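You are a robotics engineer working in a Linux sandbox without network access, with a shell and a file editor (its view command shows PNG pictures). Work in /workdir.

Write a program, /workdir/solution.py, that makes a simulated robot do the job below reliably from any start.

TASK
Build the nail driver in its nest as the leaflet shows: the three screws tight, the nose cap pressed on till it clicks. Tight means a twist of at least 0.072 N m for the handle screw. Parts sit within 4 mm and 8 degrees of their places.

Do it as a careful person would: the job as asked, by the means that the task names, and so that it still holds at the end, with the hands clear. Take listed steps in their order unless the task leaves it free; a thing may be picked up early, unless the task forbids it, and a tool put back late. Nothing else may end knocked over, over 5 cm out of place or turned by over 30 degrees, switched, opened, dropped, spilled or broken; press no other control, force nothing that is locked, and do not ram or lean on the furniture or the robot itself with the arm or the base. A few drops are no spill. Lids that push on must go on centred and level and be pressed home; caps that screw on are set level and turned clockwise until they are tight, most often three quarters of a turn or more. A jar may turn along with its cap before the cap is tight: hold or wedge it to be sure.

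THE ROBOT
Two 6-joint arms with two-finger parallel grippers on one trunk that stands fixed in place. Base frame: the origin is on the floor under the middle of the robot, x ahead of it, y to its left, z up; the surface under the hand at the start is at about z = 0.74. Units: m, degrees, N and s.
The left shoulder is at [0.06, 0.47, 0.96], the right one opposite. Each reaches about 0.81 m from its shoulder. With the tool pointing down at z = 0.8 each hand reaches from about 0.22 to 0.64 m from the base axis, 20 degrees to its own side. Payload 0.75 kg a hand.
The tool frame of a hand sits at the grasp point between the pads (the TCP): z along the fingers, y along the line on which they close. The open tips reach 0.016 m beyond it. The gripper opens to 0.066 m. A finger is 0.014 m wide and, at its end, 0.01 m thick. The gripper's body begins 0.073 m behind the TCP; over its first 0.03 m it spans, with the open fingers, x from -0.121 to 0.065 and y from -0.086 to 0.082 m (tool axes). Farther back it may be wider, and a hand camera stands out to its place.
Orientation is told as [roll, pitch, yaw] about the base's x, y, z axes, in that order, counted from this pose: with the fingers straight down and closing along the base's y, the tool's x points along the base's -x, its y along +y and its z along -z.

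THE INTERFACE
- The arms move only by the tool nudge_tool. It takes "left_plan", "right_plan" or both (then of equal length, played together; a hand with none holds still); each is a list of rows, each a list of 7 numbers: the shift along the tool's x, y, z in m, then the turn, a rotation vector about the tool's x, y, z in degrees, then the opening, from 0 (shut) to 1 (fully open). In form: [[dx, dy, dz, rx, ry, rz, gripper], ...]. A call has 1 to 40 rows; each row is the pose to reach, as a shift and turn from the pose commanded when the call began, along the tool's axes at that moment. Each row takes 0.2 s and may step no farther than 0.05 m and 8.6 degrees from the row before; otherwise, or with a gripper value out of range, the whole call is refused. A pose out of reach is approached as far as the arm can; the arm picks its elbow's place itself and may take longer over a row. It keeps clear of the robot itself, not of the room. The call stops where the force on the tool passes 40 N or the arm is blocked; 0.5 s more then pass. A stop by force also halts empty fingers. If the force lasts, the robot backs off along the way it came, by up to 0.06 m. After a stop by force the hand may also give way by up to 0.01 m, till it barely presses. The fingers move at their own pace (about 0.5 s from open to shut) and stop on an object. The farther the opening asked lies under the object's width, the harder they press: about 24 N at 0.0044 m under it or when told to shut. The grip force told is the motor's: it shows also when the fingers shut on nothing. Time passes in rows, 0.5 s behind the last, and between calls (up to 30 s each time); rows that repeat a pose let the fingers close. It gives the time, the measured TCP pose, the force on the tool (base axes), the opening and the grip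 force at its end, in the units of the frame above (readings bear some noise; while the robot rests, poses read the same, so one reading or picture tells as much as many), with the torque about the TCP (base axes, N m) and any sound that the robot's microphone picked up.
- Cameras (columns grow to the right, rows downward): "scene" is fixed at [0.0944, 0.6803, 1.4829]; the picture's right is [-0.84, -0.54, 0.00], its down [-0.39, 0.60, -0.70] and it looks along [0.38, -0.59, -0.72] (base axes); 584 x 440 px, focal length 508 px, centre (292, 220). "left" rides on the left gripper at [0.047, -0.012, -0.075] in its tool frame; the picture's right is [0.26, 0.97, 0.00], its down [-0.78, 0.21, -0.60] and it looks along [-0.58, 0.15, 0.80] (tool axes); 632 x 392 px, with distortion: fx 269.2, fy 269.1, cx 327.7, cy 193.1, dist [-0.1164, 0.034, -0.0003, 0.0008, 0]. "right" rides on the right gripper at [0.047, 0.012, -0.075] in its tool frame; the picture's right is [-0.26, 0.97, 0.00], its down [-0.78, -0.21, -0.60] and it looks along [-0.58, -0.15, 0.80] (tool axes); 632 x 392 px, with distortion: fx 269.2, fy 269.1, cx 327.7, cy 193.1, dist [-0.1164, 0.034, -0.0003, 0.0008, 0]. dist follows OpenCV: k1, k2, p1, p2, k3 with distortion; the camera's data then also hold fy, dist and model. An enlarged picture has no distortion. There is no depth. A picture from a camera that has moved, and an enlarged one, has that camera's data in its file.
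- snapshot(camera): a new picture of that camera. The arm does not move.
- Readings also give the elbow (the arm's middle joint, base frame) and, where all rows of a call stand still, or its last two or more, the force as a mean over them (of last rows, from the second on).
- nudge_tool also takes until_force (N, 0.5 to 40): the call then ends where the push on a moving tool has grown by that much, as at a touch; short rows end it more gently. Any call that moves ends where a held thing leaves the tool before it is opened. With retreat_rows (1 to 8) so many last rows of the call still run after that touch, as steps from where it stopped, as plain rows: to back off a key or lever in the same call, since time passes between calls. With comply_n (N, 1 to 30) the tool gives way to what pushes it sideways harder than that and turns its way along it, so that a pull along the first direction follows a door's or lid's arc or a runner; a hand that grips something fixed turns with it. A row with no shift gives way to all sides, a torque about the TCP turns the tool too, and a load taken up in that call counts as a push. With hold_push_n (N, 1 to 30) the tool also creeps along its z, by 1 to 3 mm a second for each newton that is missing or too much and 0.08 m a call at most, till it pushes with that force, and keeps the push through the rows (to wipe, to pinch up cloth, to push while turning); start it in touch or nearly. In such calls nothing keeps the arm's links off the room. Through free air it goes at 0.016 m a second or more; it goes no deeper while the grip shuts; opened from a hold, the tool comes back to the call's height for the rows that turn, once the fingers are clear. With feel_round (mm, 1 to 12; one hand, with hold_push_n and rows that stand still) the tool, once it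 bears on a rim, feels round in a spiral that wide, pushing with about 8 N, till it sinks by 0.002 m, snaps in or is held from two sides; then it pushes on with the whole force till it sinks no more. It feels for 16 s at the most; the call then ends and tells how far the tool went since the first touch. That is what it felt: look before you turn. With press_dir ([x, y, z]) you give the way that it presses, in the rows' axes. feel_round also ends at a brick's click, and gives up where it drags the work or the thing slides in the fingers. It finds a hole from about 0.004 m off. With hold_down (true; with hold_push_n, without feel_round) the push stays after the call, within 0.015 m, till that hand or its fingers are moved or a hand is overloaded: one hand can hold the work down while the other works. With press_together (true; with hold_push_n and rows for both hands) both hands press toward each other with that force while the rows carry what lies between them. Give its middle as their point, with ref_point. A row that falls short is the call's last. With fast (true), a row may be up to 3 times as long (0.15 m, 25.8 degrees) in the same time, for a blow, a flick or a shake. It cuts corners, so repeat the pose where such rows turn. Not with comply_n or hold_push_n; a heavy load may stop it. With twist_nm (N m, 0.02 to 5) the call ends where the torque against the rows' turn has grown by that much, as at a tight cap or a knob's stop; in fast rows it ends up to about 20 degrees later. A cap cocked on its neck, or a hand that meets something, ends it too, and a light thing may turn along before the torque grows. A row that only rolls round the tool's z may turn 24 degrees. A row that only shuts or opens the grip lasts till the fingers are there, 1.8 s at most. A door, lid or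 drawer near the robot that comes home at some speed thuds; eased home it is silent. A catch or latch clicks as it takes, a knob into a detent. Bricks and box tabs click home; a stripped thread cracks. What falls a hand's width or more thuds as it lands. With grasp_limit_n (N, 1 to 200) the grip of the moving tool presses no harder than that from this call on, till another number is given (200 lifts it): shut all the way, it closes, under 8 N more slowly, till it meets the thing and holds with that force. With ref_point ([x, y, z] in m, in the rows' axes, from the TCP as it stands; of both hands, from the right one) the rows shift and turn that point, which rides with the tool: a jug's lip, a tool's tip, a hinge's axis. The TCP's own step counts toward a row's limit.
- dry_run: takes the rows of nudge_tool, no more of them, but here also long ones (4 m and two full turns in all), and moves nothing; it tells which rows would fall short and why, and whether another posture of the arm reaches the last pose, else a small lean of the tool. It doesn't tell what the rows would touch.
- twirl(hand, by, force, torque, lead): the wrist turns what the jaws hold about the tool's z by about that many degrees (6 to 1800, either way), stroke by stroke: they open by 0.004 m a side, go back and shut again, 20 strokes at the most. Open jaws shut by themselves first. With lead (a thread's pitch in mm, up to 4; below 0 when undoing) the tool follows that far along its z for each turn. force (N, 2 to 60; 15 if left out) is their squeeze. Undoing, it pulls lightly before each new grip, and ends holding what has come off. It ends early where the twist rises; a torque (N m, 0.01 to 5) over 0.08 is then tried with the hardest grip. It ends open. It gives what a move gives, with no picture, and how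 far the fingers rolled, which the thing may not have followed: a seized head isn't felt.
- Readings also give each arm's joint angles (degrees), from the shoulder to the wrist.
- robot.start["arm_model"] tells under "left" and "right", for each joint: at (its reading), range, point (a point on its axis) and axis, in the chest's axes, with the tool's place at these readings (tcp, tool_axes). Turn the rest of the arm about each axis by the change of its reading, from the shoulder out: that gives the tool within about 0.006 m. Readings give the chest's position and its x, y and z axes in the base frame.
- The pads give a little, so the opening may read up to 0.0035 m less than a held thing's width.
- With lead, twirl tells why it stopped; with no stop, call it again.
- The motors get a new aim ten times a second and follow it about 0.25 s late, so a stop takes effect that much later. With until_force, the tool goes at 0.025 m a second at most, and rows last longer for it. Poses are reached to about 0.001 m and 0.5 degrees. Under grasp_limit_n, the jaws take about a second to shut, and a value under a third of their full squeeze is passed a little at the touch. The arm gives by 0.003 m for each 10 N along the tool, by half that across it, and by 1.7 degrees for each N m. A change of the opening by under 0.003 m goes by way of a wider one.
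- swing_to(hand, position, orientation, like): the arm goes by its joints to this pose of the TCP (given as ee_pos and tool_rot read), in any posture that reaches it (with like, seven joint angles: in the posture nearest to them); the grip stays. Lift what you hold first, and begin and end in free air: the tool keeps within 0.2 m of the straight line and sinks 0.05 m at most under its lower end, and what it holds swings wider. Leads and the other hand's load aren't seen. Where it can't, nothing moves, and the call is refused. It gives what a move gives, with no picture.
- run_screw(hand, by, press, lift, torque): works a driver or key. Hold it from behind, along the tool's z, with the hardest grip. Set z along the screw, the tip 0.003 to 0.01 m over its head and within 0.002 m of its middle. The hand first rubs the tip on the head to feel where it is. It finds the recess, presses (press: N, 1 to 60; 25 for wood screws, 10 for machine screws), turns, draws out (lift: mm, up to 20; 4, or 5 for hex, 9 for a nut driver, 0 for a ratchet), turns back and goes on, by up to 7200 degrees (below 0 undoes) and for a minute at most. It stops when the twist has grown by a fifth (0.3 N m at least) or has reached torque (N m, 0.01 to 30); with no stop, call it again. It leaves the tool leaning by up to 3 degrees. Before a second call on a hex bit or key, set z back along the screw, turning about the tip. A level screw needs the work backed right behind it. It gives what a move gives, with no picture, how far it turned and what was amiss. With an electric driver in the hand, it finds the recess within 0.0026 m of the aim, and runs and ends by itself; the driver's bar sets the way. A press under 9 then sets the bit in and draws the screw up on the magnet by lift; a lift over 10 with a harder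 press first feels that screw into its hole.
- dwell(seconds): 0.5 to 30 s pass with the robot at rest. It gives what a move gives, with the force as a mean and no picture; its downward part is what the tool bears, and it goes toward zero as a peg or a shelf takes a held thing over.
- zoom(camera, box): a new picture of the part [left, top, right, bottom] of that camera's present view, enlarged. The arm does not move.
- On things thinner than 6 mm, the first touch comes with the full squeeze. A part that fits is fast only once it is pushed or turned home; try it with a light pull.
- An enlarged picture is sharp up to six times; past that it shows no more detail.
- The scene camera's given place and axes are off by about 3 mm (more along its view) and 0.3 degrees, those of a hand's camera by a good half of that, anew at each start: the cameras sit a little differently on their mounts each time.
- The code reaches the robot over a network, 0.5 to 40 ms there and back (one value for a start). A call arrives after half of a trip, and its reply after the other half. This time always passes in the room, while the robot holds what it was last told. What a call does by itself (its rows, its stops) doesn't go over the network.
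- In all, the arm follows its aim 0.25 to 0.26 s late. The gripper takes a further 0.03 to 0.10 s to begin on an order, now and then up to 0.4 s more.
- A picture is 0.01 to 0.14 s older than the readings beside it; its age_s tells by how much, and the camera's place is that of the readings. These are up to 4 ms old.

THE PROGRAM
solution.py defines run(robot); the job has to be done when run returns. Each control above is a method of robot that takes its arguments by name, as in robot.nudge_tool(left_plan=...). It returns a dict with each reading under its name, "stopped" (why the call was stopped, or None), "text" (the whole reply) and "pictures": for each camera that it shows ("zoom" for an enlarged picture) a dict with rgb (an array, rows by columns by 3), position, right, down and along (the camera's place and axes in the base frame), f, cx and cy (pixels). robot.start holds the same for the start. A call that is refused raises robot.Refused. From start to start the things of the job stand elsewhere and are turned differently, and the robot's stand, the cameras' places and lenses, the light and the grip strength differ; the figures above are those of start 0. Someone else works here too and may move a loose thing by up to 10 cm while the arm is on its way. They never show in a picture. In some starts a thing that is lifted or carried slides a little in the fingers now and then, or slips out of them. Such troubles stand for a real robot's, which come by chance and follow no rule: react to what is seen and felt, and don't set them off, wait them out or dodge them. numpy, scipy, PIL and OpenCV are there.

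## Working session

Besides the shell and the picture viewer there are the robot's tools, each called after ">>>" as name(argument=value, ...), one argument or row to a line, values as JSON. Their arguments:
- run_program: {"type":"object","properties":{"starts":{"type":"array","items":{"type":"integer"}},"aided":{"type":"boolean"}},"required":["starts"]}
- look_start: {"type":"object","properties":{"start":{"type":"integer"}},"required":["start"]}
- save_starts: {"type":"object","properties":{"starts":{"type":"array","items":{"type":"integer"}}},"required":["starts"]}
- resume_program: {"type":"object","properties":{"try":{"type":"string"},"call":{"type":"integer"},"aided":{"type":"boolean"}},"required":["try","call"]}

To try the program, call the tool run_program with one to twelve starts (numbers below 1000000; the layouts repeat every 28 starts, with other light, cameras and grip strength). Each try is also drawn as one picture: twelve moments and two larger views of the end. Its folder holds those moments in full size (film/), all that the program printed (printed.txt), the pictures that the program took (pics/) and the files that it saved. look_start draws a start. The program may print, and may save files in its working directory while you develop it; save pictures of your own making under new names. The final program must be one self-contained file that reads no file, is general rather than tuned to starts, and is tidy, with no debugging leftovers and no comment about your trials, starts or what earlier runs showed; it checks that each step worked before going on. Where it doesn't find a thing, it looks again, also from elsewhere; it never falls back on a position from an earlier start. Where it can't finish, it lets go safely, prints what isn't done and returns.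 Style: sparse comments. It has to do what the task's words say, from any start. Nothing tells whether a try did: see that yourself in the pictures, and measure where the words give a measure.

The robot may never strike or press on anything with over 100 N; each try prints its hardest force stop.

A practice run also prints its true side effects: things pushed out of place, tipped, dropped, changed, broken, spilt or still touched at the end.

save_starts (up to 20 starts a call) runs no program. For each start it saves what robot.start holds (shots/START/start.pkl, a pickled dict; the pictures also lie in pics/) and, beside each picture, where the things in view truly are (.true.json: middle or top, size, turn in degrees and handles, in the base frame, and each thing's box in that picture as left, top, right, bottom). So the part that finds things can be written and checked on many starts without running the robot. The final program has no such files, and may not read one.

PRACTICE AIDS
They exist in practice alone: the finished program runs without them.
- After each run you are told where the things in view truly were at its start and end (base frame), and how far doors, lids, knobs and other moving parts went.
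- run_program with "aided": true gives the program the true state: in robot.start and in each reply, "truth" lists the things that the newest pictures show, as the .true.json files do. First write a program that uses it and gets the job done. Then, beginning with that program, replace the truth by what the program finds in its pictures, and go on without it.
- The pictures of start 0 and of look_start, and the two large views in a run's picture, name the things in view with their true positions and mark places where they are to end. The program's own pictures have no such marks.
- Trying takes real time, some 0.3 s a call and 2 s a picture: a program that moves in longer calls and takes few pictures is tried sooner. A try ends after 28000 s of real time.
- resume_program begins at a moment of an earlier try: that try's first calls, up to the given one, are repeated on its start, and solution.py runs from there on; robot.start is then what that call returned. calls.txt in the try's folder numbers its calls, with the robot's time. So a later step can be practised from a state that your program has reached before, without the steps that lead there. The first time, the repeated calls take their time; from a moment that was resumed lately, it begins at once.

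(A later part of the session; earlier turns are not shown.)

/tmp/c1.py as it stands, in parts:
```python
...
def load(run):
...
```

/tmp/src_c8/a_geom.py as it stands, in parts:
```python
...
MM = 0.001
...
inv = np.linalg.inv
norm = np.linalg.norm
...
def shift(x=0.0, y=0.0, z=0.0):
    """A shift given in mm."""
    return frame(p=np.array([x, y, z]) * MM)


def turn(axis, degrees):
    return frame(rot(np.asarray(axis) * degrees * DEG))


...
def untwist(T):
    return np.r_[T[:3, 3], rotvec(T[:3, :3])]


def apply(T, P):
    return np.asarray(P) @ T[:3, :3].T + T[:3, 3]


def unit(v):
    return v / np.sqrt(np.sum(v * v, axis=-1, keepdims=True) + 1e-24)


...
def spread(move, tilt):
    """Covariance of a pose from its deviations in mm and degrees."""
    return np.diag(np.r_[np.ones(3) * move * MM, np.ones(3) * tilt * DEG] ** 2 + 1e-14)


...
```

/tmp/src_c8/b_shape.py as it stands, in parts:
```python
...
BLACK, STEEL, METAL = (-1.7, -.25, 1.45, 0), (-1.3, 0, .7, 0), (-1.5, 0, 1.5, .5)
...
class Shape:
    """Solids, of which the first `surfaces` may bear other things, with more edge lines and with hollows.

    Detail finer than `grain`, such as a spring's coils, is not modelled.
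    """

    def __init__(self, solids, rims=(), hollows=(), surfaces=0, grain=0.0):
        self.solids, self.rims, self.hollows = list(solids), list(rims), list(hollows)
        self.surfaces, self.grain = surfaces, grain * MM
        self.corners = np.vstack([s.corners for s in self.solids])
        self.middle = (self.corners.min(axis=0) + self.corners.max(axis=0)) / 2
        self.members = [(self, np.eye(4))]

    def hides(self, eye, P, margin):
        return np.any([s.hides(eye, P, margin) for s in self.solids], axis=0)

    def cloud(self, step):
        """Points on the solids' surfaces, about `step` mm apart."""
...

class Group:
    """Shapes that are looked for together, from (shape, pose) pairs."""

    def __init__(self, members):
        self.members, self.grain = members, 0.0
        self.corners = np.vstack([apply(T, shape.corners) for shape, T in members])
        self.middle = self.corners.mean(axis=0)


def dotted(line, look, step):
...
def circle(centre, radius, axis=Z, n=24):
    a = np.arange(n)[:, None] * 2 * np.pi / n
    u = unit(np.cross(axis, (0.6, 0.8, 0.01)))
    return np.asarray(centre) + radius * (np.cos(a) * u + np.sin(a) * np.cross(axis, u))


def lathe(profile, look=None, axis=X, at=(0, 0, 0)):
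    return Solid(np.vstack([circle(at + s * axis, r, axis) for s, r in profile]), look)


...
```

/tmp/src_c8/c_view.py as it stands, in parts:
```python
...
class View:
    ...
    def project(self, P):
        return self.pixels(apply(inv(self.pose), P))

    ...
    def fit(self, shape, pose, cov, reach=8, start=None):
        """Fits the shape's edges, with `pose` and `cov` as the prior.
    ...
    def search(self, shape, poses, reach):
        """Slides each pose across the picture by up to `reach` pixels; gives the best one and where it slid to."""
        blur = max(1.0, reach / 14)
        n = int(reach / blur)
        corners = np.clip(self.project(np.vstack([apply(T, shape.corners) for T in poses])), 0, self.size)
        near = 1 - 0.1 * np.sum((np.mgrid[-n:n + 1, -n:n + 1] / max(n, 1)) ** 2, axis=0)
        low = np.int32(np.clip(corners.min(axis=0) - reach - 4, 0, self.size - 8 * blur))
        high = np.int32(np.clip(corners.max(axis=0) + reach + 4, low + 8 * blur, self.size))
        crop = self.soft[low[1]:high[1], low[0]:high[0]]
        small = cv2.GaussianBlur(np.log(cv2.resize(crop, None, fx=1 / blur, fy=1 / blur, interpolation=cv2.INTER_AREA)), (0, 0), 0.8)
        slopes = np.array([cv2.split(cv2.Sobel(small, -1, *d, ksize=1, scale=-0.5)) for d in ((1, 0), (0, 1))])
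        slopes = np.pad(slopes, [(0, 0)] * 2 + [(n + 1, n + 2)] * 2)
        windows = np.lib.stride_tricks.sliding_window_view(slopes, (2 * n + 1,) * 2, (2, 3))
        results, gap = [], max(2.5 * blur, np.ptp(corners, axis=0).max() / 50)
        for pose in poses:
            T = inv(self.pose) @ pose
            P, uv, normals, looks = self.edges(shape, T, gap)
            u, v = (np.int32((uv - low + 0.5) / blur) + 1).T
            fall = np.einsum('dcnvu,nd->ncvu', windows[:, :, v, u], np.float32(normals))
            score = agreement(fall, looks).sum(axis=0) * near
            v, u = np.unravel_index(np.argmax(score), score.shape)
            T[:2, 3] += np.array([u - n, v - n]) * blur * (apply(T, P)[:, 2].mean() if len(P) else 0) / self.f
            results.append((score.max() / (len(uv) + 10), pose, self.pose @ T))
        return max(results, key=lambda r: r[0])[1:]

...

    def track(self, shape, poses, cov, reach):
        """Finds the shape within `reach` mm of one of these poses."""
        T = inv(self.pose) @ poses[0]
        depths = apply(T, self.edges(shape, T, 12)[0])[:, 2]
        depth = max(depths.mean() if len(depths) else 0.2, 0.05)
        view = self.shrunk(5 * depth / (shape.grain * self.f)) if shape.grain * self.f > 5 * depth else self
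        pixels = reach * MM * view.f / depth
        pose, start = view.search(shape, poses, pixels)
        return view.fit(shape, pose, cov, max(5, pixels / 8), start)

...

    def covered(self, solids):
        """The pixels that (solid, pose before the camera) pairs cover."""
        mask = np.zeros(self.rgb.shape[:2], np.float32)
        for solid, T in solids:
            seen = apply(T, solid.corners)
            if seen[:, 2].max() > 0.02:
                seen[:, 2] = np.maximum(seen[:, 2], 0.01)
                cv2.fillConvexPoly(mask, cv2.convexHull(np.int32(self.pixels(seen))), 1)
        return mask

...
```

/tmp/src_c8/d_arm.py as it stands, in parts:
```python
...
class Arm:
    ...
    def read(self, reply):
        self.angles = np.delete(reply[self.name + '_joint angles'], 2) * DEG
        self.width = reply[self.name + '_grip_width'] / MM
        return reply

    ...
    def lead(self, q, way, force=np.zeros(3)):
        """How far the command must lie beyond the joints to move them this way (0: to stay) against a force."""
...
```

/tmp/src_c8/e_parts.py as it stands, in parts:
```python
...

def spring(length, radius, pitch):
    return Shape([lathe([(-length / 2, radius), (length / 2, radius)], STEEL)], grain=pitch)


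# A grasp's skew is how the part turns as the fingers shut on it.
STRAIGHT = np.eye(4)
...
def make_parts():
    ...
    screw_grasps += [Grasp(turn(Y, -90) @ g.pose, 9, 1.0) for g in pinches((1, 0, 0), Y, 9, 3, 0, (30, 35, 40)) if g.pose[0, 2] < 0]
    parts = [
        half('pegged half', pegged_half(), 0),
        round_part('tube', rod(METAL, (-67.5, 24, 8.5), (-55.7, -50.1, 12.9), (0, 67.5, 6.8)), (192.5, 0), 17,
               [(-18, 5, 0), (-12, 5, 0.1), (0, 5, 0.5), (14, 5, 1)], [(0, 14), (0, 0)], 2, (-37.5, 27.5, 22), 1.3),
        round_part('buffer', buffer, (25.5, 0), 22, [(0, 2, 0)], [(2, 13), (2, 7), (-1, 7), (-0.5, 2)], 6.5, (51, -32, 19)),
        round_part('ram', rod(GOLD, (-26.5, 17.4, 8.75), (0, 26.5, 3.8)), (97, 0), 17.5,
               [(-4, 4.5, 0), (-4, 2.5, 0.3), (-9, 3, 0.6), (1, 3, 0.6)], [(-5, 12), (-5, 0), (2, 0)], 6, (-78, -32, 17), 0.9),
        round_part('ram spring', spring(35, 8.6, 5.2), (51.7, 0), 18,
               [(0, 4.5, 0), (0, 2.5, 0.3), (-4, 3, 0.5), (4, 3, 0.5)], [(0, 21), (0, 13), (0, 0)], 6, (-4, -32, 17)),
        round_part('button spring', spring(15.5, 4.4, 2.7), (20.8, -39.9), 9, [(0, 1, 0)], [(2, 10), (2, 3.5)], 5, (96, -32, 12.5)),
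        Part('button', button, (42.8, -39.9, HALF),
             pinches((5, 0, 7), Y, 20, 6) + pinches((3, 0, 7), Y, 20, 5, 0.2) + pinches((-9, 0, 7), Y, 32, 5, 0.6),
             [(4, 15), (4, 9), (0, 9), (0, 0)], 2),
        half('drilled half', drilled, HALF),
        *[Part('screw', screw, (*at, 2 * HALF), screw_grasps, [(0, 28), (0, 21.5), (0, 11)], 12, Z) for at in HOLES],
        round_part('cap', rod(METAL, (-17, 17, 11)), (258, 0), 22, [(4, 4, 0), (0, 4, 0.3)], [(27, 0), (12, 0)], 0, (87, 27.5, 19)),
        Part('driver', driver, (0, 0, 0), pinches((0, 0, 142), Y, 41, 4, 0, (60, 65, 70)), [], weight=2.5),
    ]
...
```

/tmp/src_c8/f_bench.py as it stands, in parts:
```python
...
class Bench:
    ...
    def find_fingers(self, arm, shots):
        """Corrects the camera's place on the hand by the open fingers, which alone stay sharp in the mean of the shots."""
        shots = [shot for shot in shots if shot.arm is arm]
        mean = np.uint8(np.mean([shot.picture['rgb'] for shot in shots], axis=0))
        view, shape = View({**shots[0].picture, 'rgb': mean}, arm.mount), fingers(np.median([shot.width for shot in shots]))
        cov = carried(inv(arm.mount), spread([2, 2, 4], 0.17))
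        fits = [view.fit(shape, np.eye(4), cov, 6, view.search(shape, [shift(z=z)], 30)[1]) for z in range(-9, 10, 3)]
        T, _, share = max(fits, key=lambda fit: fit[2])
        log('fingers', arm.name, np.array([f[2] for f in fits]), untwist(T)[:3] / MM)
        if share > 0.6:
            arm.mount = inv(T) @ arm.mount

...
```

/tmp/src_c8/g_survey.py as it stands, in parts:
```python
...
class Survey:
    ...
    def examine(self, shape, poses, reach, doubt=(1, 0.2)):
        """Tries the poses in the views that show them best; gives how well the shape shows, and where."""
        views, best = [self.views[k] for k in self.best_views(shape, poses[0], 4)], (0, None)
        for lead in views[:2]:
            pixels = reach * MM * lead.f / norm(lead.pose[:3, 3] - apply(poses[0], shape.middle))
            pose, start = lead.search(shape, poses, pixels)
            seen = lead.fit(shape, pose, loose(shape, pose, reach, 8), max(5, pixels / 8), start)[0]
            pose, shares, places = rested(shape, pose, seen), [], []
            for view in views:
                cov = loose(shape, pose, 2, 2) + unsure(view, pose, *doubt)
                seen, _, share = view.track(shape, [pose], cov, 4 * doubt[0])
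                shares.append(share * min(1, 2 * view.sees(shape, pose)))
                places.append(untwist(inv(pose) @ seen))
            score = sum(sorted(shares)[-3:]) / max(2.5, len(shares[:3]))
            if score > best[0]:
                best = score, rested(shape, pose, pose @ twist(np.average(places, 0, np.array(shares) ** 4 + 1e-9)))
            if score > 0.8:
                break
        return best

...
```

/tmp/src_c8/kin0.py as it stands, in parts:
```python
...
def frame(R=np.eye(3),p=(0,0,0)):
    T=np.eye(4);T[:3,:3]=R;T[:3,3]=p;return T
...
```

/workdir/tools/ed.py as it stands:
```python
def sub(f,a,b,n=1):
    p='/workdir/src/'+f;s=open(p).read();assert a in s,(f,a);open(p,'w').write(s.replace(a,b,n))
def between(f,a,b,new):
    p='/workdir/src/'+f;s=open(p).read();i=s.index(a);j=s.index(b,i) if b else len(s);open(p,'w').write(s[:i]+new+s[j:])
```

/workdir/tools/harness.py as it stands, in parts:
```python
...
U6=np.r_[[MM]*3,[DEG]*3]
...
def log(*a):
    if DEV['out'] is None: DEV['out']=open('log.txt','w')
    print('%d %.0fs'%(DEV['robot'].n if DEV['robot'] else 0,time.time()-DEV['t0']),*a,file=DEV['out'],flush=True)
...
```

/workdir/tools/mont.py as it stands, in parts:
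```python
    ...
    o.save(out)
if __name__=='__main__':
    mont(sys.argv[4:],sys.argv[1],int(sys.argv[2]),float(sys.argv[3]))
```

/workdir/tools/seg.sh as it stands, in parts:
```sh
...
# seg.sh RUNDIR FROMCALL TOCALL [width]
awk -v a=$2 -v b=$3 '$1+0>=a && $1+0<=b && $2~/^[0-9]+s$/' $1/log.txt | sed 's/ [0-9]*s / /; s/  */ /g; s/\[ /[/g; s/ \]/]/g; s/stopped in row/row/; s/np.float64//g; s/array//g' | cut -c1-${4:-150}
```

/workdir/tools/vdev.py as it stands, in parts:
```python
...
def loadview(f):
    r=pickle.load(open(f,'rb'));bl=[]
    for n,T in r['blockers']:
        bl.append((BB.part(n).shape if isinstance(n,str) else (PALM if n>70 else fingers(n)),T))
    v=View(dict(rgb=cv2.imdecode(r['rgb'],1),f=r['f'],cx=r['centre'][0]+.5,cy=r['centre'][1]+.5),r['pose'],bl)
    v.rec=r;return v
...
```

```bash
cd /workdir; python3 - <<'E'
import json
J=json.load(open('shots/0/pics/000_scene.true.json'));J=J if isinstance(J,list) else next(v for v in J.values() if isinstance(v,list))
for t in J:
    if any(k in t['name'] for k in('spring','brass','buffer','cap','tube','release')): print({k:v for k,v in t.items() if k!='box'})
E
python3 - <<'E'
exec(open('/workdir/tools/ed.py').read())
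sub('b_shape.py','''    """Solids, of which the first `surfaces` may bear other things, with more edge lines and with hollows.

    Detail finer than `grain`, such as a spring's coils, is not modelled.
    """

    def __init__(self, solids, rims=(), hollows=(), surfaces=0, grain=0.0):
        self.solids, self.rims, self.hollows = list(solids), list(rims), list(hollows)
        self.surfaces, self.grain = surfaces, grain * MM
''','''    """Solids, of which the first `surfaces` may bear other things, with more edge lines and with hollows."""

    def __init__(self, solids, rims=(), hollows=(), surfaces=0):
        self.solids, self.rims, self.hollows, self.surfaces = list(solids), list(rims), list(hollows), surfaces
''')
sub('b_shape.py','''        self.members = [(self, np.eye(4))]
''','''        self.members, self.guises = [(self, np.eye(4))], [self]
''')
sub('b_shape.py','''class Group:
''','''class Coil(Shape):
    """A spring, which shows in a different guise for each way that it may have rolled."""

    def __init__(self, length, radius, wire, turns):
        super().__init__([lathe([(-length / 2, radius + wire), (length / 2, radius + wire)], STEEL)])
        a = np.linspace(0, 2 * np.pi * turns, 16 * turns + 1)
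        self.line = np.c_[length * (a / a[-1] - 0.5), -radius * np.sin(a), radius * np.cos(a)] * MM
        self.wire = wire * MM
        self.guises = [Group([(self, turn(X, a))]) for a in range(0, 360, 60)]

    def edges(self, T, step):
        eye, rows = inv(T)[:3, 3], dotted(self.line, STEEL, 1.5 * step)
        sights = rows[:, :3] - eye
        aside = unit(np.cross(sights, rows[:, 3:6])) * self.wire
        rows = np.vstack([np.c_[rows[:, :3] + s * aside, s * rows[:, 3:6], rows[:, 6:]] for s in (1, -1)])
        middles = unit(dotted(self.line, STEEL, self.wire / 2)[:, :3] - eye)
        gaps = cKDTree(middles).query(unit(rows[:, :3] - eye))[0] * norm(rows[:, :3] - eye, axis=1)
        return rows[gaps > 0.9 * self.wire]


class Group:
''')
sub('b_shape.py','self.members, self.grain = members, 0.0','self.members, self.guises = members, [self]')
between('c_view.py','    def track(','    def covered(','''    def track(self, shape, poses, cov, reach):
        """Finds the shape within `reach` mm of one of these poses."""
        T = inv(self.pose) @ poses[0]
        depths = apply(T, self.edges(shape, T, 12)[0])[:, 2]
        pixels = reach * MM * self.f / max(depths.mean() if len(depths) else 0.2, 0.05)
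        guise, pose, start = self.search(shape, poses, pixels)
        return self.fit(guise, pose, cov, max(5, pixels / 8), start)

''')
sub('c_view.py','gives the best one and where it slid to.','gives the best guise and pose, and where it slid.')
sub('c_view.py','''        for pose in poses:
            T = inv(self.pose) @ pose
            P, uv, normals, looks = self.edges(shape, T, gap)''','''        for guise, pose in itertools.product(shape.guises, poses):
            T = inv(self.pose) @ pose
            P, uv, normals, looks = self.edges(guise, T, gap)''')
sub('c_view.py','(len(uv) + 10), pose, self.pose @ T))','(len(uv) + 10), guise, pose, self.pose @ T))')
sub('f_bench.py','view.search(shape, [shift(z=z)], 30)[1]','view.search(shape, [shift(z=z)], 30)[2]')
sub('g_survey.py','''            pose, start = lead.search(shape, poses, pixels)
            seen = lead.fit(shape, pose,''','''            guise, pose, start = lead.search(shape, poses, pixels)
            seen = lead.fit(guise, pose,''')
sub('e_parts.py','''def spring(length, radius, pitch):
    return Shape([lathe([(-length / 2, radius), (length / 2, radius)], STEEL)], grain=pitch)


''','')
sub('e_parts.py','spring(35, 8.6, 5.2)','Coil(36, 7.7, 1, 7)')
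sub('e_parts.py','spring(15.5, 4.4, 2.7)','Coil(16, 3.95, 0.55, 6)')
E
cat > /tmp/s4.py <<'E'
exec(open('/workdir/tools/vdev.py').read())
def views(fs,name):
    for f in fs:
        f=glob.glob('/workdir/runs/03[15]_start%s*.pkl'%f)[-1];v=loadview(f);yield f,v,[p for n,p,s in v.rec['fits'] if n==name][-1]
def pic(v,g,pose,L,txt,n=300):
    _,uv,nn,_=v.edges(g,inv(v.pose)@pose,1.5);c=v.project(pose[:3,3]);sc=v.f/(inv(v.pose)@pose)[2,3]/1000
    k=n/(L*1.6*sc);M=np.array([[k,0,n/2-c[0]*k],[0,k,n/2-c[1]*k]])
    o=cv2.warpAffine(np.clip(v.rgb*min(2.2,120/np.median(v.rgb[...,0])),0,255).astype(np.uint8)[...,::-1].copy(),M,(n,n),flags=cv2.INTER_CUBIC)
    for q in uv@M[:,:2].T+M[:,2]: cv2.circle(o,tuple(int(round(a)) for a in q),0,(0,255,0))
    cv2.putText(o,txt,(2,12),0,.4,(0,255,255),1);return o
def trk(v,sh,p,reach=4,cov=None):
    cov=spread([2,.7,2],[.1,4,1.5]) if cov is None else cov
    px=reach*MM*v.f/(inv(v.pose)@p)[2,3];g,pose,start=v.search(sh,[p],px)
    return (g,*v.fit(g,pose,cov,max(5,px/8),start))
if __name__=='__main__' and len(sys.argv)==1:
  rows=[]
  for name,fs,par,steps in(('ram spring',['58/v0348','100/v0319','105/v0359','88/v0258','89/v0304','84/v0636'],[36,7.7,1,7],[.5,.15,.1]),('button spring',['58/v0388','100/v0366','100/v0368','89/v0543','58/v0391','89/v0546'],[16,3.95,.55,6],[.25,.1,.07])):
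    V=list(views(fs,name))
    def score(par):
        sh=Coil(*par)
        for _,v,_ in V: v.blockers=[b for b in v.blockers if not isinstance(b[0],Coil)]
        return np.mean([trk(v,sh,p,5)[3] for _,v,p in V])
    best=score(par)
    for it in range(3):
        for k,s in enumerate(steps):
            for d in(s,-s):
                while True:
                    q=list(par);q[k]+=d;sc=score(q)
                    if sc>best: best,par=sc,q
                    else: break
    print(name,par,best);sh=Coil(*par);o=[]
    for f,v,p in V:
        t=time.time();g,T,c,s=trk(v,sh,p,5);print(f[-22:],sh.guises.index(g),'%.2f'%s,untwist(inv(p)@T)/U6,'%.2fs'%(time.time()-t));o.append(pic(v,g,T,par[0],'%.2f'%s,250))
    rows.append(np.hstack(o))
  cv2.imwrite('/tmp/m.png',np.vstack(rows))
E
python3 /tmp/s4.py
```

```text
{'name': 'collared nail tube', 'centre': [0.56, -0.085, 0.762], 'size': [0.026, 0.026, 0.135], 'yaw': -8.0, 'tilt': 90, 'foot_top_z': [0.746, 0.778]}
{'name': 'brass ram', 'centre': [0.507, -0.036, 0.757], 'size': [0.018, 0.018, 0.053], 'yaw': -8.0, 'tilt': 90, 'foot_top_z': [0.747, 0.767]}
{'name': 'ram spring', 'centre': [0.497, -0.11, 0.757], 'size': [0.018, 0.018, 0.036], 'yaw': -8.0, 'tilt': 90, 'foot_top_z': [0.747, 0.766]}
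{'name': 'nylon buffer', 'centre': [0.489, -0.165, 0.759], 'size': [0.022, 0.022, 0.014], 'yaw': -8.0, 'tilt': 90, 'foot_top_z': [0.747, 0.771]}
{'name': 'release button', 'centre': [0.537, 0.087, 0.747], 'size': [0.024, 0.032, 0.014], 'yaw': 162.0, 'tilt': 0, 'foot_top_z': [0.74, 0.754]}
{'name': 'button spring', 'centre': [0.483, -0.209, 0.752], 'size': [0.009, 0.009, 0.016], 'yaw': -8.0, 'tilt': 90, 'foot_top_z': [0.747, 0.758]}
{'name': 'chrome nose cap', 'centre': [0.543, -0.209, 0.759], 'size': [0.022, 0.022, 0.034], 'yaw': -8.0, 'tilt': 90, 'foot_top_z': [0.747, 0.771]}
ram spring [37.0, 7.7, 1, 7] 0.6021295761192275
_start58/v0348_112.pkl 4 0.73 [ 0.6  -0.11  0.07  0.   -4.08 -0.07] 0.08s
start100/v0319_101.pkl 0 0.27 [ 2.15 -0.08 -0.5  -0.   -2.25 -0.33] 0.08s
start105/v0359_111.pkl 2 0.45 [ 2.32  0.03  2.59  0.   -1.58 -0.26] 0.09s
_start88/v0258_075.pkl 0 0.73 [-1.35 -0.12 -0.28 -0.    4.02  0.37] 0.10s
_start89/v0304_090.pkl 3 0.71 [ 1.43 -0.18  0.33 -0.   -2.57  0.07] 0.09s
_start84/v0636_190.pkl 0 0.73 [ 1.83 -0.01  0.64 -0.   -7.28 -0.39] 0.10s
button spring [16.25, 3.95, 0.55, 6] 0.7248344172470668
_start58/v0388_129.pkl 0 0.77 [ 0.7   0.   -0.27  0.   -6.3   0.11] 0.06s
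start100/v0366_117.pkl 2 0.53 [-1.94  1.25  1.25  0.    3.15  0.24] 0.05s
start100/v0368_118.pkl 5 0.70 [ 1.15  0.14  1.47 -0.   -3.69 -0.16] 0.05s
_start89/v0543_168.pkl 1 0.78 [ 1.24  0.41 -0.16  0.   -1.59  0.23] 0.05s
_start58/v0391_130.pkl 2 0.84 [-0.94 -0.07 -0.57 -0.    1.19  0.08] 0.06s
_start89/v0546_169.pkl 4 0.73 [ 5.2  -0.08  1.09  0.   -6.42 -0.18] 0.06s
```

View /tmp/m.png

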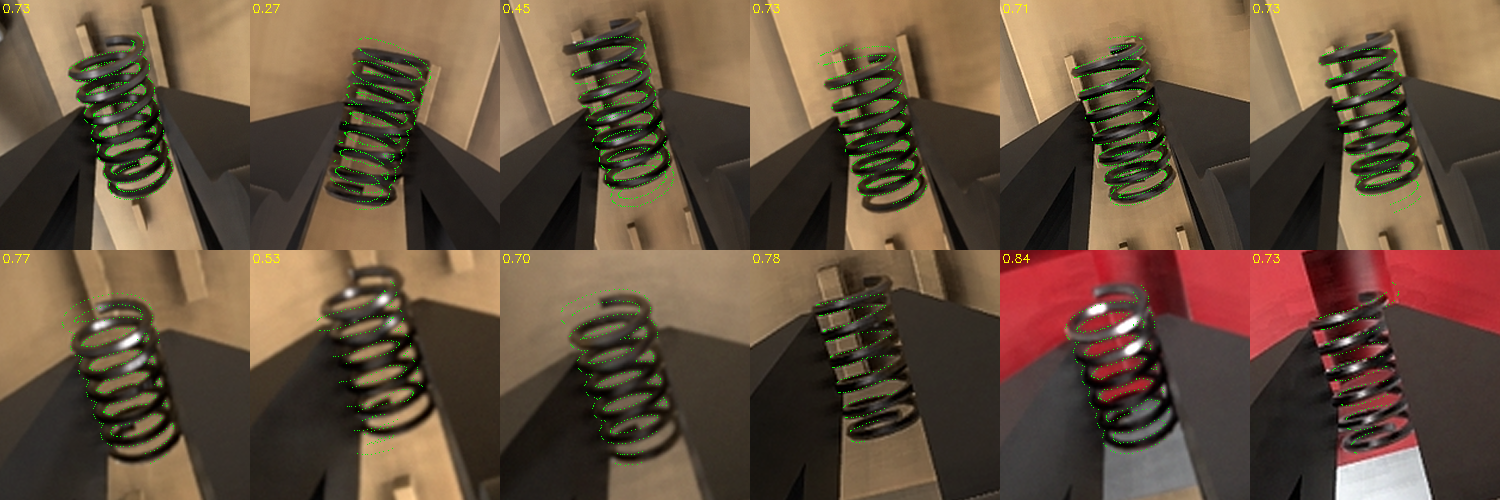

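```bash
cd /workdir; cat > /tmp/s5.py <<'E'
sys_argv=1
import sys;sys.argv.append('x');exec(open('/tmp/s4.py').read())
C=pickle.load(open('/tmp/springviews.pkl','rb'))
def best(v,sh,p,reach,cov,tilts=(0,-4,4,-8,8)):
    px=reach*MM*v.f/(inv(v.pose)@p)[2,3];out=[]
    for g in sh.guises:
        _,pose,start=v.search(g,[p@turn(Y,a) for a in tilts],px)
        out.append((g,*v.fit(g,p,cov,max(5,px/8),start)))
    return max(out,key=lambda o:o[3]),[o[3] for o in out]
rows=[]
for name,run,sh in(('button spring','035_start89',Coil(16,3.95,.55,6)),('ram spring','035_start88',Coil(36,7.8,1,7)),('ram spring','035_start89',Coil(36,7.8,1,7)),('ram spring','035_start91',Coil(36,7.8,1,7)),('ram spring','035_start100',Coil(36,7.8,1,7))):
    fs=[f for f,s,_ in C[name] if run in f];H=None;o=[]
    for f in fs[1:]:
        v=loadview(f);p=[p for n,p,s in v.rec['fits'] if n==name][-1]
        hand=v.rec['blockers'][0];
        if hand[0]>30: continue
        if H is None: H=inv(hand[1])@p
        v.blockers=[b for b in v.blockers if not isinstance(b[0],Coil)]
        p=hand[1]@H
        # level frame
        y=hand[1][:3,1];x=p[:3,0];z=unit(np.cross(x,y));p=frame(np.c_[x,np.cross(z,x),z],p[:3,3])
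        (g,T,c,s),ss=best(v,sh,p,4,spread([2,.5,2],[.1,5,1.5]))
        print(f[-24:],sh.guises.index(g),np.array(ss),(untwist(inv(p)@T)/U6)[[0,1,2,4,5]]);o.append(pic(v,g,T,sh.corners[:,0].max()*2000,'%.2f'%s,250))
        if len(o)==6: break
    while len(o)<6: o.append(o[0]*0)
    rows.append(np.hstack(o))
cv2.imwrite('/tmp/m.png',np.vstack(rows))
E
python3 /tmp/s5.py
```

```text
35_start89/v0528_167.pkl 5 [0.42 0.4  0.38 0.37 0.42 0.43] [ 0.01  0.03  0.27 -5.68 -0.01]
35_start89/v0543_168.pkl 0 [0. 0. 0. 0. 0. 0.] [ 0.  0.  0. -0.  0.]
35_start89/v0546_169.pkl 0 [0. 0. 0. 0. 0. 0.] [ 0.  0.  0. -0.  0.]
35_start89/v0553_171.pkl 0 [0. 0. 0. 0. 0. 0.] [ 0.  0.  0.  0. -0.]
35_start89/v0556_173.pkl 0 [0. 0. 0. 0. 0. 0.] [-0. -0. -0. -0. -0.]
35_start89/v0563_175.pkl 0 [0. 0. 0. 0. 0. 0.] [-0. -0.  0.  0. -0.]
35_start88/v0258_075.pkl 1 [0.75 0.75 0.75 0.72 0.75 0.73] [-0.56  0.    0.31  2.79  0.15]
35_start88/v0261_076.pkl 1 [0.64 0.67 0.61 0.63 0.58 0.59] [-0.75  0.14  0.96  2.85  0.3 ]
35_start88/v0267_078.pkl 0 [0.67 0.67 0.64 0.66 0.66 0.66] [-1.2   0.02 -0.09  2.83  0.23]
35_start88/v0272_080.pkl 2 [0.62 0.62 0.63 0.59 0.63 0.61] [ 0.48  0.09 -0.41  2.62  0.52]
35_start88/v0275_082.pkl 2 [0.63 0.66 0.67 0.62 0.56 0.58] [ 0.4   0.05 -0.03  2.68  0.65]
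35_start88/v0278_084.pkl 1 [0.59 0.59 0.55 0.57 0.55 0.54] [-0.63  0.08  0.02  1.65  0.52]
35_start89/v0304_090.pkl 0 [0.73 0.71 0.71 0.72 0.7  0.72] [-1.47  0.07  1.36 -3.65 -0.22]
35_start89/v0307_091.pkl 0 [0.63 0.6  0.55 0.55 0.59 0.62] [ 3.15  0.16  0.97  0.26 -0.24]
35_start89/v0314_093.pkl 1 [0.6  0.61 0.51 0.54 0.57 0.58] [3.88 0.1  0.76 0.42 0.72]
35_start89/v0322_095.pkl 1 [0.62 0.62 0.6  0.56 0.58 0.56] [ 3.11 -0.05 -0.13 -2.94  0.1 ]
35_start89/v0329_097.pkl 2 [0.58 0.59 0.61 0.54 0.51 0.52] [ 3.77 -0.02  1.28 -7.46  0.31]
35_start89/v0336_099.pkl 0 [0.64 0.6  0.6  0.55 0.56 0.54] [ 1.79  0.14  1.39 -7.73 -0.03]
35_start91/v0266_079.pkl 3 [0.76 0.72 0.74 0.79 0.74 0.76] [-0.43  0.21  1.72 -4.94  0.22]
35_start91/v0269_080.pkl 5 [0.64 0.59 0.62 0.65 0.64 0.65] [ 1.47  0.15  1.2  -4.75  0.2 ]
35_start91/v0272_082.pkl 5 [0.6  0.56 0.61 0.59 0.62 0.65] [ 1.53  0.32  1.12 -4.81  0.68]
35_start91/v0275_084.pkl 1 [0.52 0.61 0.59 0.61 0.55 0.61] [-1.63  0.21  0.33 -4.5   0.88]
35_start91/v0278_086.pkl 3 [0.55 0.59 0.54 0.59 0.55 0.52] [ 0.07 -0.01  0.3  -2.86  0.39]
35_start91/v0282_088.pkl 5 [0.5  0.49 0.49 0.49 0.51 0.56] [ 1.6  -0.16  1.26  1.83  0.93]
5_start100/v0319_101.pkl 4 [0.41 0.37 0.44 0.43 0.46 0.38] [  0.27  -0.01  -1.23 -11.39   0.39]
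5_start100/v0322_102.pkl 4 [0.39 0.4  0.41 0.45 0.46 0.45] [  0.18  -0.02  -0.91 -10.79   0.69]
5_start100/v0325_104.pkl 5 [0.31 0.36 0.43 0.48 0.48 0.48] [  1.    -0.07  -0.73 -11.58   0.73]
5_start100/v0328_106.pkl 3 [0.41 0.37 0.46 0.51 0.5  0.5 ] [ -0.37   0.11  -1.73 -11.65  -0.24]
5_start100/v0331_108.pkl 5 [0.45 0.42 0.48 0.49 0.46 0.5 ] [ 1.04  0.11 -1.37 -9.11  0.12]
5_start100/v0334_110.pkl 3 [0.42 0.44 0.45 0.46 0.45 0.45] [ -0.67   0.21  -1.54 -10.33  -0.05]
```

View /tmp/m.png

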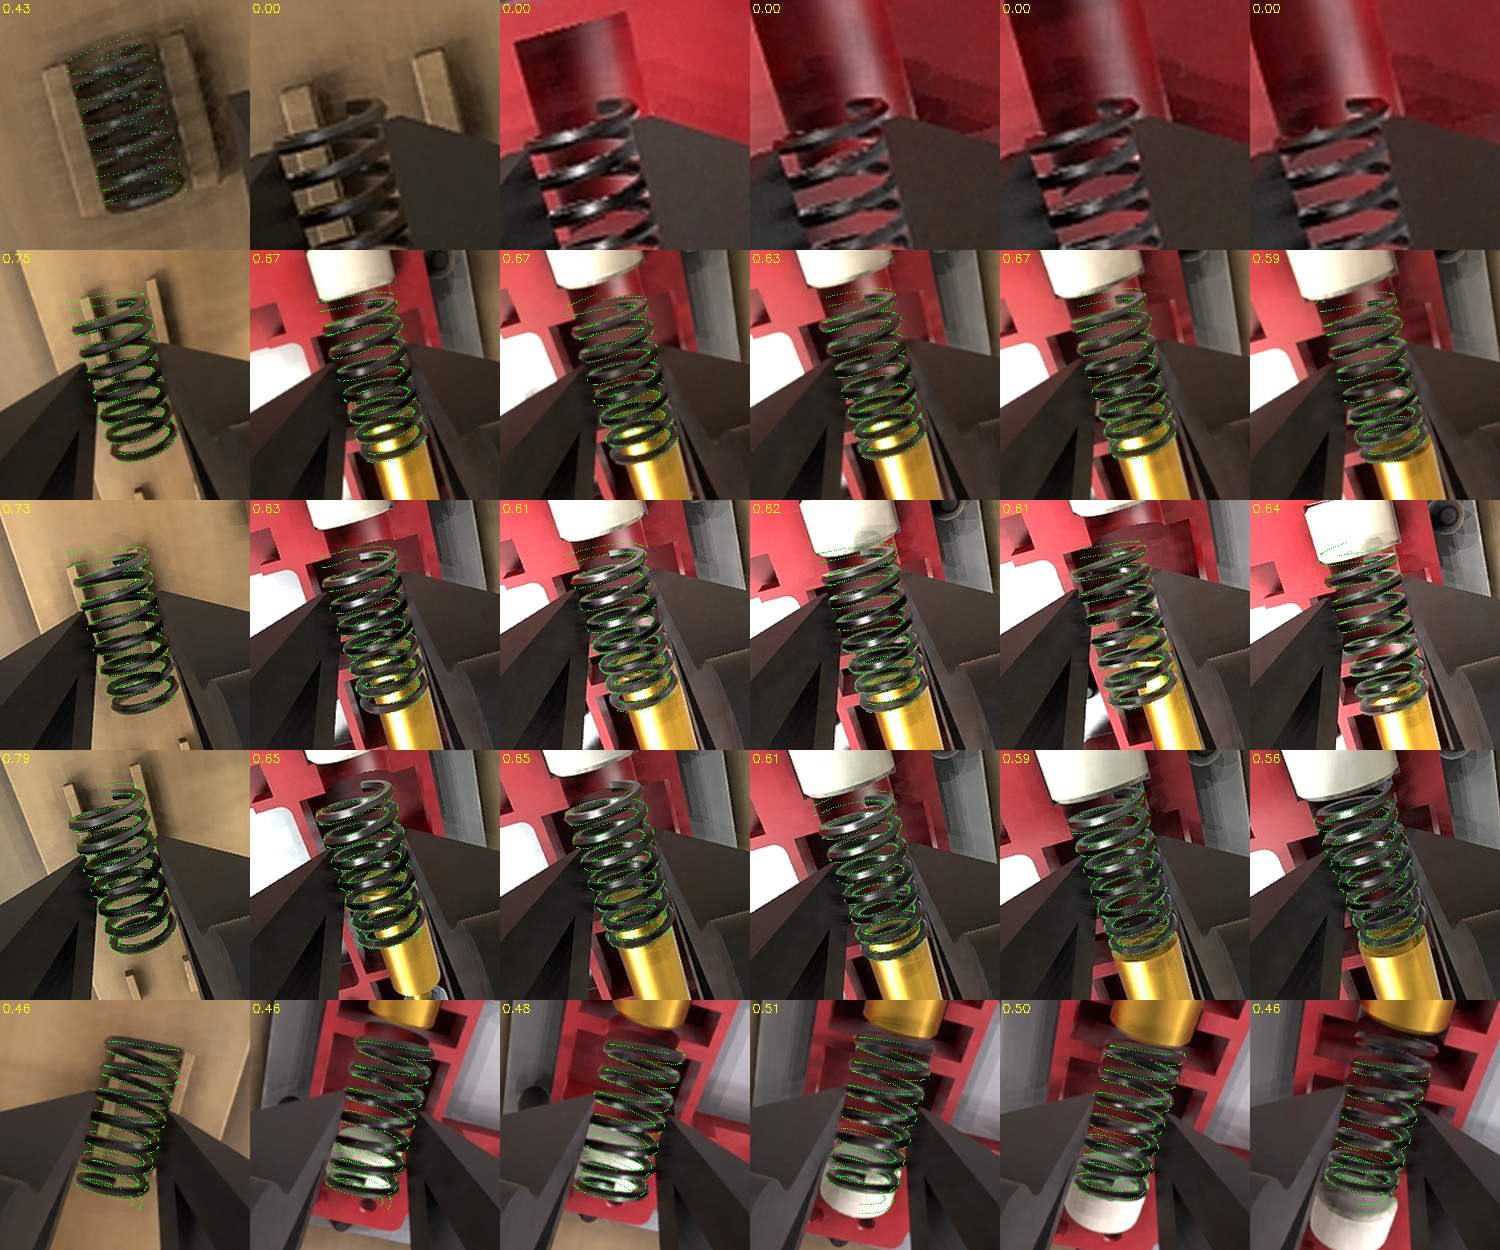

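```bash
cd /workdir; for s in 84 93 100 103 89; do echo "== $s"; grep -n -B3 -A4 " LOST " runs/035_start$s/log.txt | sed 's/^[0-9]*[-:]//; s/ [0-9]*s / /; s/  */ /g; s/np.float64//g; s/array//g' | grep -v "align\|CHECKP" | cut -c1-175 | head -34; done
```

```text
== 84
268 inspect screw [320. 122. 759.55] 4 0.60 1.0
268 ASIDE screw 0.4 ('left', ([-48.67, -1.05, 8.45]))
270 sight screw 0.38 [ 1.6 -0.91 -0.02 -0.04 -0.03 -4.87]
270 LOST screw [([0.321, 0.12, 0.76], 0, -27.0), ([0.369, 0.15, 0.754], 0, 127.0), ([0.372, -0.152, 0.754], 0, -112.0)]
270 FIND screw [319.9 120.74 759.55]
276 inspect screw [319.9 120.74 759.55] 4 0.41 False
292 inspect screw [330. 78. 759.55] 4 0.25 False
298 inspect screw [328. 120. 759.55] 4 0.32 False
-
chest position: [0.0007, 0.0002, 0.959]
chest axes: [[1.0, 0.0, 0.0], [0.0, 1.0, 0.0], [0.0, 0.0, 1.0]]
stopped in row 12 (right hand): the held thing left the tool; the commanded pose is now the measured one
561 LOST ram [([0.507, -0.036, 0.784], 90, -3.0)]
561 FIND ram [409.84 22.71 801.85]
567 inspect ram [409.84 22.71 801.85] 4 0.45 False
584 inspect ram [484. 14. 748.75] 4 0.99 1.0
584 PLAN ram ('left', 0.71, 6, 0.0, ([ 0.08, -0.26, -0.96]), ([ 0.09, 0. , -1. ]))
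-
chest axes: [[1.0, 0.0, 0.0], [0.0, 1.0, 0.0], [0.0, 0.0, 1.0]]
stops so far: 6, the hardest at 40 N
stopped in row 4 (left hand): the held thing left the tool; the commanded pose is now the measured one
849 LOST ram spring [([0.412, 0.057, 0.762], 76, -165.0)]
849 FIND ram spring [410.02 60.53 800.81]
855 inspect ram spring [410.02 60.53 800.81] 4 0.42 False
872 inspect ram spring [430. -56. 753.7] 4 0.41 False
879 inspect ram spring [434. 120. 753.7] 4 0.66 1.0
== 93
156 inspect screw [ 333.1 -111.42 760.45] 4 0.69 1.0
156 ASIDE screw 0.6 ('left', ([-43.23, -29.37, 8.45]))
159 sight screw 0.22 [-2.21 -3.12 -0.03 -0.03 0.03 4.93]
159 LOST screw [([0.332, -0.111, 0.76], 0, 78.0), ([0.321, -0.026, 0.76], 0, -68.0), ([0.341, -0.147, 0.76], 0, 163.0)]
159 FIND screw [322.03 -25.91 759.55]
166 inspect screw [322.03 -25.91 759.55] 4 0.68 1.0
166 ASIDE screw 0.6 ('left', ([-42.06, -47.63, 8.45]))
169 sight screw 0.56 [-0.16 -0.7 0.09 -0.03 0.05 -0.09]
-
312 PLAN ram ('right', 0.06, 6, 0.0, ([-0.09, 0. , -1. ]), ([-0.09, 0. , -1. ]))
314 sight ram 0.93 [ 1.85 -0.82 0.82 0.01 -0.13 -0.18]
318 pick miss [-0.02 0.3 0.77] width 21.2
320 LOST ram [([0.479, -0.152, 0.757], 90, 10.0)]
320 FIND ram [ 480.28 -152.12 757. ]
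330 PLAN ram ('right', 0.06, 6, 0.0, ([-0.09, 0. , -1. ]), ([-0.09, 0. , -1. ]))
332 sight ram 0.92 [ 0.3 -0.7 -0.09 -0.09 -0.19 0.01]
339 pick miss [-0.08 0.29 0.3 ] width 17.0
== 100
127 ASIDE screw 0.3 ('left', ([126.29, -81.08, 14.45]))
129 sight screw 0.32 [-4.95 -2.01 -0.08 -0.01 0.03 5.26]
129 LOST screw [([0.346, 0.115, 0.76], 0, -14.0), ([0.265, -0.085, 0.754], 0, 61.0), ([0.413, -0.137, 0.754], 0, -158.0)]
129 FIND screw [339.43 16.62 759.55]
135 inspect screw [339.43 16.62 759.55] 4 0.20 False
152 inspect screw [336. 120. 759.55] 4 0.56 1.0
152 ASIDE screw 0.3 ('left', ([-35.22, -72.45, 8.45]))
-
341 PLAN button spring None
341 ASIDE button spring 2.7 ('right', ([388.32, -4.21, -1.6 ]))
344 sight button spring 0.24 [ 2.91 1.06 -1.7 0.1 -0.35 0.27]
344 LOST button spring [([0.479, -0.177, 0.753], 90, 3.0)]
344 FIND button spring [ 469.32 -164.75 752.5 ]
354 PLAN button spring None
354 ASIDE button spring 3.1 ('right', ([453.84, -79.88, -1.6 ]))
356 sight button spring 0.73 [-1.01 1.08 2.2 0.13 0.14 -0.14]
-
chest position: [-0.0001, 0.0004, 0.9596]
chest axes: [[1.0, 0.0, 0.0], [0.0, 1.0, 0.0], [0.0, 0.0, 1.0]]
408 pick miss [ -3.18 -21.62 -36.14] width 0.0
410 LOST button spring [([0.281, -0.289, 0.744], 90, 32.0)]
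410 FIND button spring [ 278.9 -282.11 744.4 ]
413 STOP None , 5.2, 0.0, 48.4, -23.1, 125.5, -105.8]
right_elbow: [0.1179, -0.4052, 1.2524]
right hand out of reach, approached as far as the arm can: row 18 (row 18: joint 5 at its end (1 is at the shoulder); short by 0.026 m and 1.0 degrees)
== 103
435 PLAN ram spring ('right', 0.22, 6, 0.9, ([ 0., 0., -1.]), ([ 0., 0., -1.]))
437 sight ram spring 0.50 [-0.04 -1.3 0.79 -0.04 -0.05 0.26]
440 pick miss [ 0.24 -0.07 0.78] width 21.6
442 LOST ram spring [([0.552, -0.27, 0.757], 90, -3.0)]
442 FIND ram spring [ 555.34 -276.73 757. ]
452 PLAN ram spring ('right', 0.22, 6, 0.9, ([ 0., 0., -1.]), ([ 0., 0., -1.]))
454 sight ram spring 0.49 [-0.49 -0.06 0.34 0.09 -0.03 0.07]
459 pick miss [ 0.03 -0.54 1.24] width 21.6
461 LOST ram spring [([0.551, -0.27, 0.757], 90, -3.0)]
461 FIND ram spring [ 552.45 -277.13 757. ]
468 inspect ram spring [ 552.45 -277.13 757. ] 4 0.76 1.0
468 PLAN ram spring ('right', 0.22, 6, 0.9, ([ 0., 0., -1.]), ([ 0., 0., -1.]))
471 sight ram spring 0.69 [ 0. -3.21 -0.03 -0.02 0. 5.32]
== 89
stops so far: 22, the hardest at 40 N
stopped in row 3 (right hand): the force on the tool passed its limit at 40 N (the readings are from after the stop); the commanded pose is now the measured one
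513 sight button spring 0.00 [ 0. 0. 0. 0. -0. -0.]
513 LOST button spring [([0.575, -0.214, 0.753], 90, 7.0)]
513 FIND button spring [ 571.57 -212.69 752.5 ]
514 STOP stopped in row 4 (right hand): the force on the tool passed its limit at 40 N (the readings are from after the stop); the commanded pose is now the measured one bow: 
right joints allow a turn about the tool's z of: [30.0, -310.0]
chest position: [-0.0003, -0.0002, 0.9593]
```

```bash
cd /workdir; cat > /tmp/f40.py <<'E'
import re,glob,sys
for d in sys.argv[1:]:
    L=[l for l in open(d+'/log.txt') if re.match(r'\d+ \d+s ',l)];out=[]
    for i,l in enumerate(L):
        if ' STOP ' in l and '40 N' in l:
            prev=next(p for p in L[i-1::-1] if ' STOP ' not in p).split();nxt=next((p for p in L[i+1:] if ' STOP ' not in p),'0 0 end').split()
            m=re.search(r'row (\d+) \((\w)',l)
            out.append('%s:%s/r%s %s>%s'%(l.split()[0],m.group(2),m.group(1),prev[2]+(prev[3] if prev[2] in('step',) else ''),nxt[2]+(nxt[3] if nxt[2] in('step',) else '')))
    print(d[-3:],'; '.join(out))
E
python3 /tmp/f40.py runs/035_*; sed -n 505,516p runs/035_start89/calls.txt | cut -c1-250; grep -n "^513 .*STOP\|^511 .*STOP" -A7 runs/035_start89/log.txt | cut -c1-330 | head -12
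```

```text
100 
103 
105 310:r/r4 align>step0; 314:r/r12 step0>step1; 318:r/r13 step1>step2; 323:r/r4 step2>align; 332:r/r13 step0>step1; 336:r/r3 step1>step0; 340:r/r13 step0>step1
t84 668:r/r5 align>align; 686:r/r25 step0>step1; 690:r/r9 step1>step2; 729:r/r18 step0>step1; 733:r/r9 step1>step2; 808:r/r5 step1>step2
t85 370:r/r25 step0>step1; 407:r/r17 step0>Traceback
t86 151:l/r15 step0>step1; 263:r/r25 step0>step1; 294:r/r25 step0>step1; 298:r/r25 step1>step2
t88 147:l/r24 step0>step1; 304:r/r26 step1>step2; 323:r/r5 align>align; 351:r/r6 step2>align
t89 317:r/r5 align>align; 320:r/r4 align>align; 341:r/r11 step0>step1; 349:r/r3 step2>align; 364:r/r4 align>align; 366:r/r4 align>align; 368:r/r3 align>align; 374:r/r4 align>align; 379:r/r4 align>align; 386:r/r4 align>step0; 390:r/r13 step0>step1; 400:r/r10 step1>step2; 405:r/r5 step2>align; 407:r/r3 step2>align; 413:r/r4 align>align; 429:r/r6 align>align; 441:r/r5 align>step0; 448:r/r5 step1>step0; 469:r/r4 align>align; 487:r/r5 align>align; 489:r/r3 align>align; 511:r/r3 PLAN>sight; 514:r/r4 FIND>PLAN; 517:r/r3 FIND>PLAN; 520:r/r3 FIND>PLAN; 753:l/r3 over>align; 768:l/r5 align>align; 792:l/r15 step0>step1; 796:l/r15 step1>step2; 801:l/r3 step2>align; 803:l/r3 step2>align; 818:l/r10 step0>step1
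t91 280:r/r25 step0>step1; 284:r/r26 step1>step2; 400:r/r6 Traceback>UNDONE
t93 219:l/r15 step0>step1; 223:l/r14 step1>step2; 409:r/r25 step0>step1
t95 512:r/r7 step0>step1; 516:r/r8 step1>step2; 537:r/r3 step0>step1; 541:r/r3 step1>step2; 555:r/r7 step0>step1; 559:r/r3 step1>step2; 571:r/r5 step0>step0; 575:r/r8 step0>step1; 579:r/r7 step1>step2; 674:r/r25 step0>step1; 678:r/r9 step1>step2; 714:r/r19 step0>step1; 718:r/r9 step1>step2
t97 319:r/r25 step1>step2; 366:r/r7 step2>align
505 880.7 s nudge_tool
506 880.7 s zoom
507 883.3 s nudge_tool
508 883.3 s zoom
509 883.4 s zoom
510 891.2 s nudge_tool
511 892.6 s nudge_tool
512 893.3 s swing_to
513 893.3 s zoom
514 894.7 s nudge_tool
515 895.5 s swing_to
516 895.5 s zoom
245:511 1299s STOP stopped in row 3 (right hand): the force on the tool passed its limit at 40 N (the readings are from after the stop); the commanded pose is now the measured one bow: [0.2511, -0.2448, 1.0378]
246-right joints allow a turn about the tool's z of: [30.0, -310.0]
247-chest position: [-0.0003, -0.0002, 0.9593]
248-chest axes: [[1.0, 0.0, 0.0], [0.0, 1.0, 0.0], [0.0, 0.0, 1.0]]
249-stops so far: 22, the hardest at 40 N
250-stopped in row 3 (right hand): the force on the tool passed its limit at 40 N (the readings are from after the stop); the commanded pose is now the measured one
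251-513 1301s sight button spring 0.00 [ 0.  0.  0.  0. -0. -0.]
252-513 1301s LOST button spring [([0.575, -0.214, 0.753], 90, 7.0)]
```

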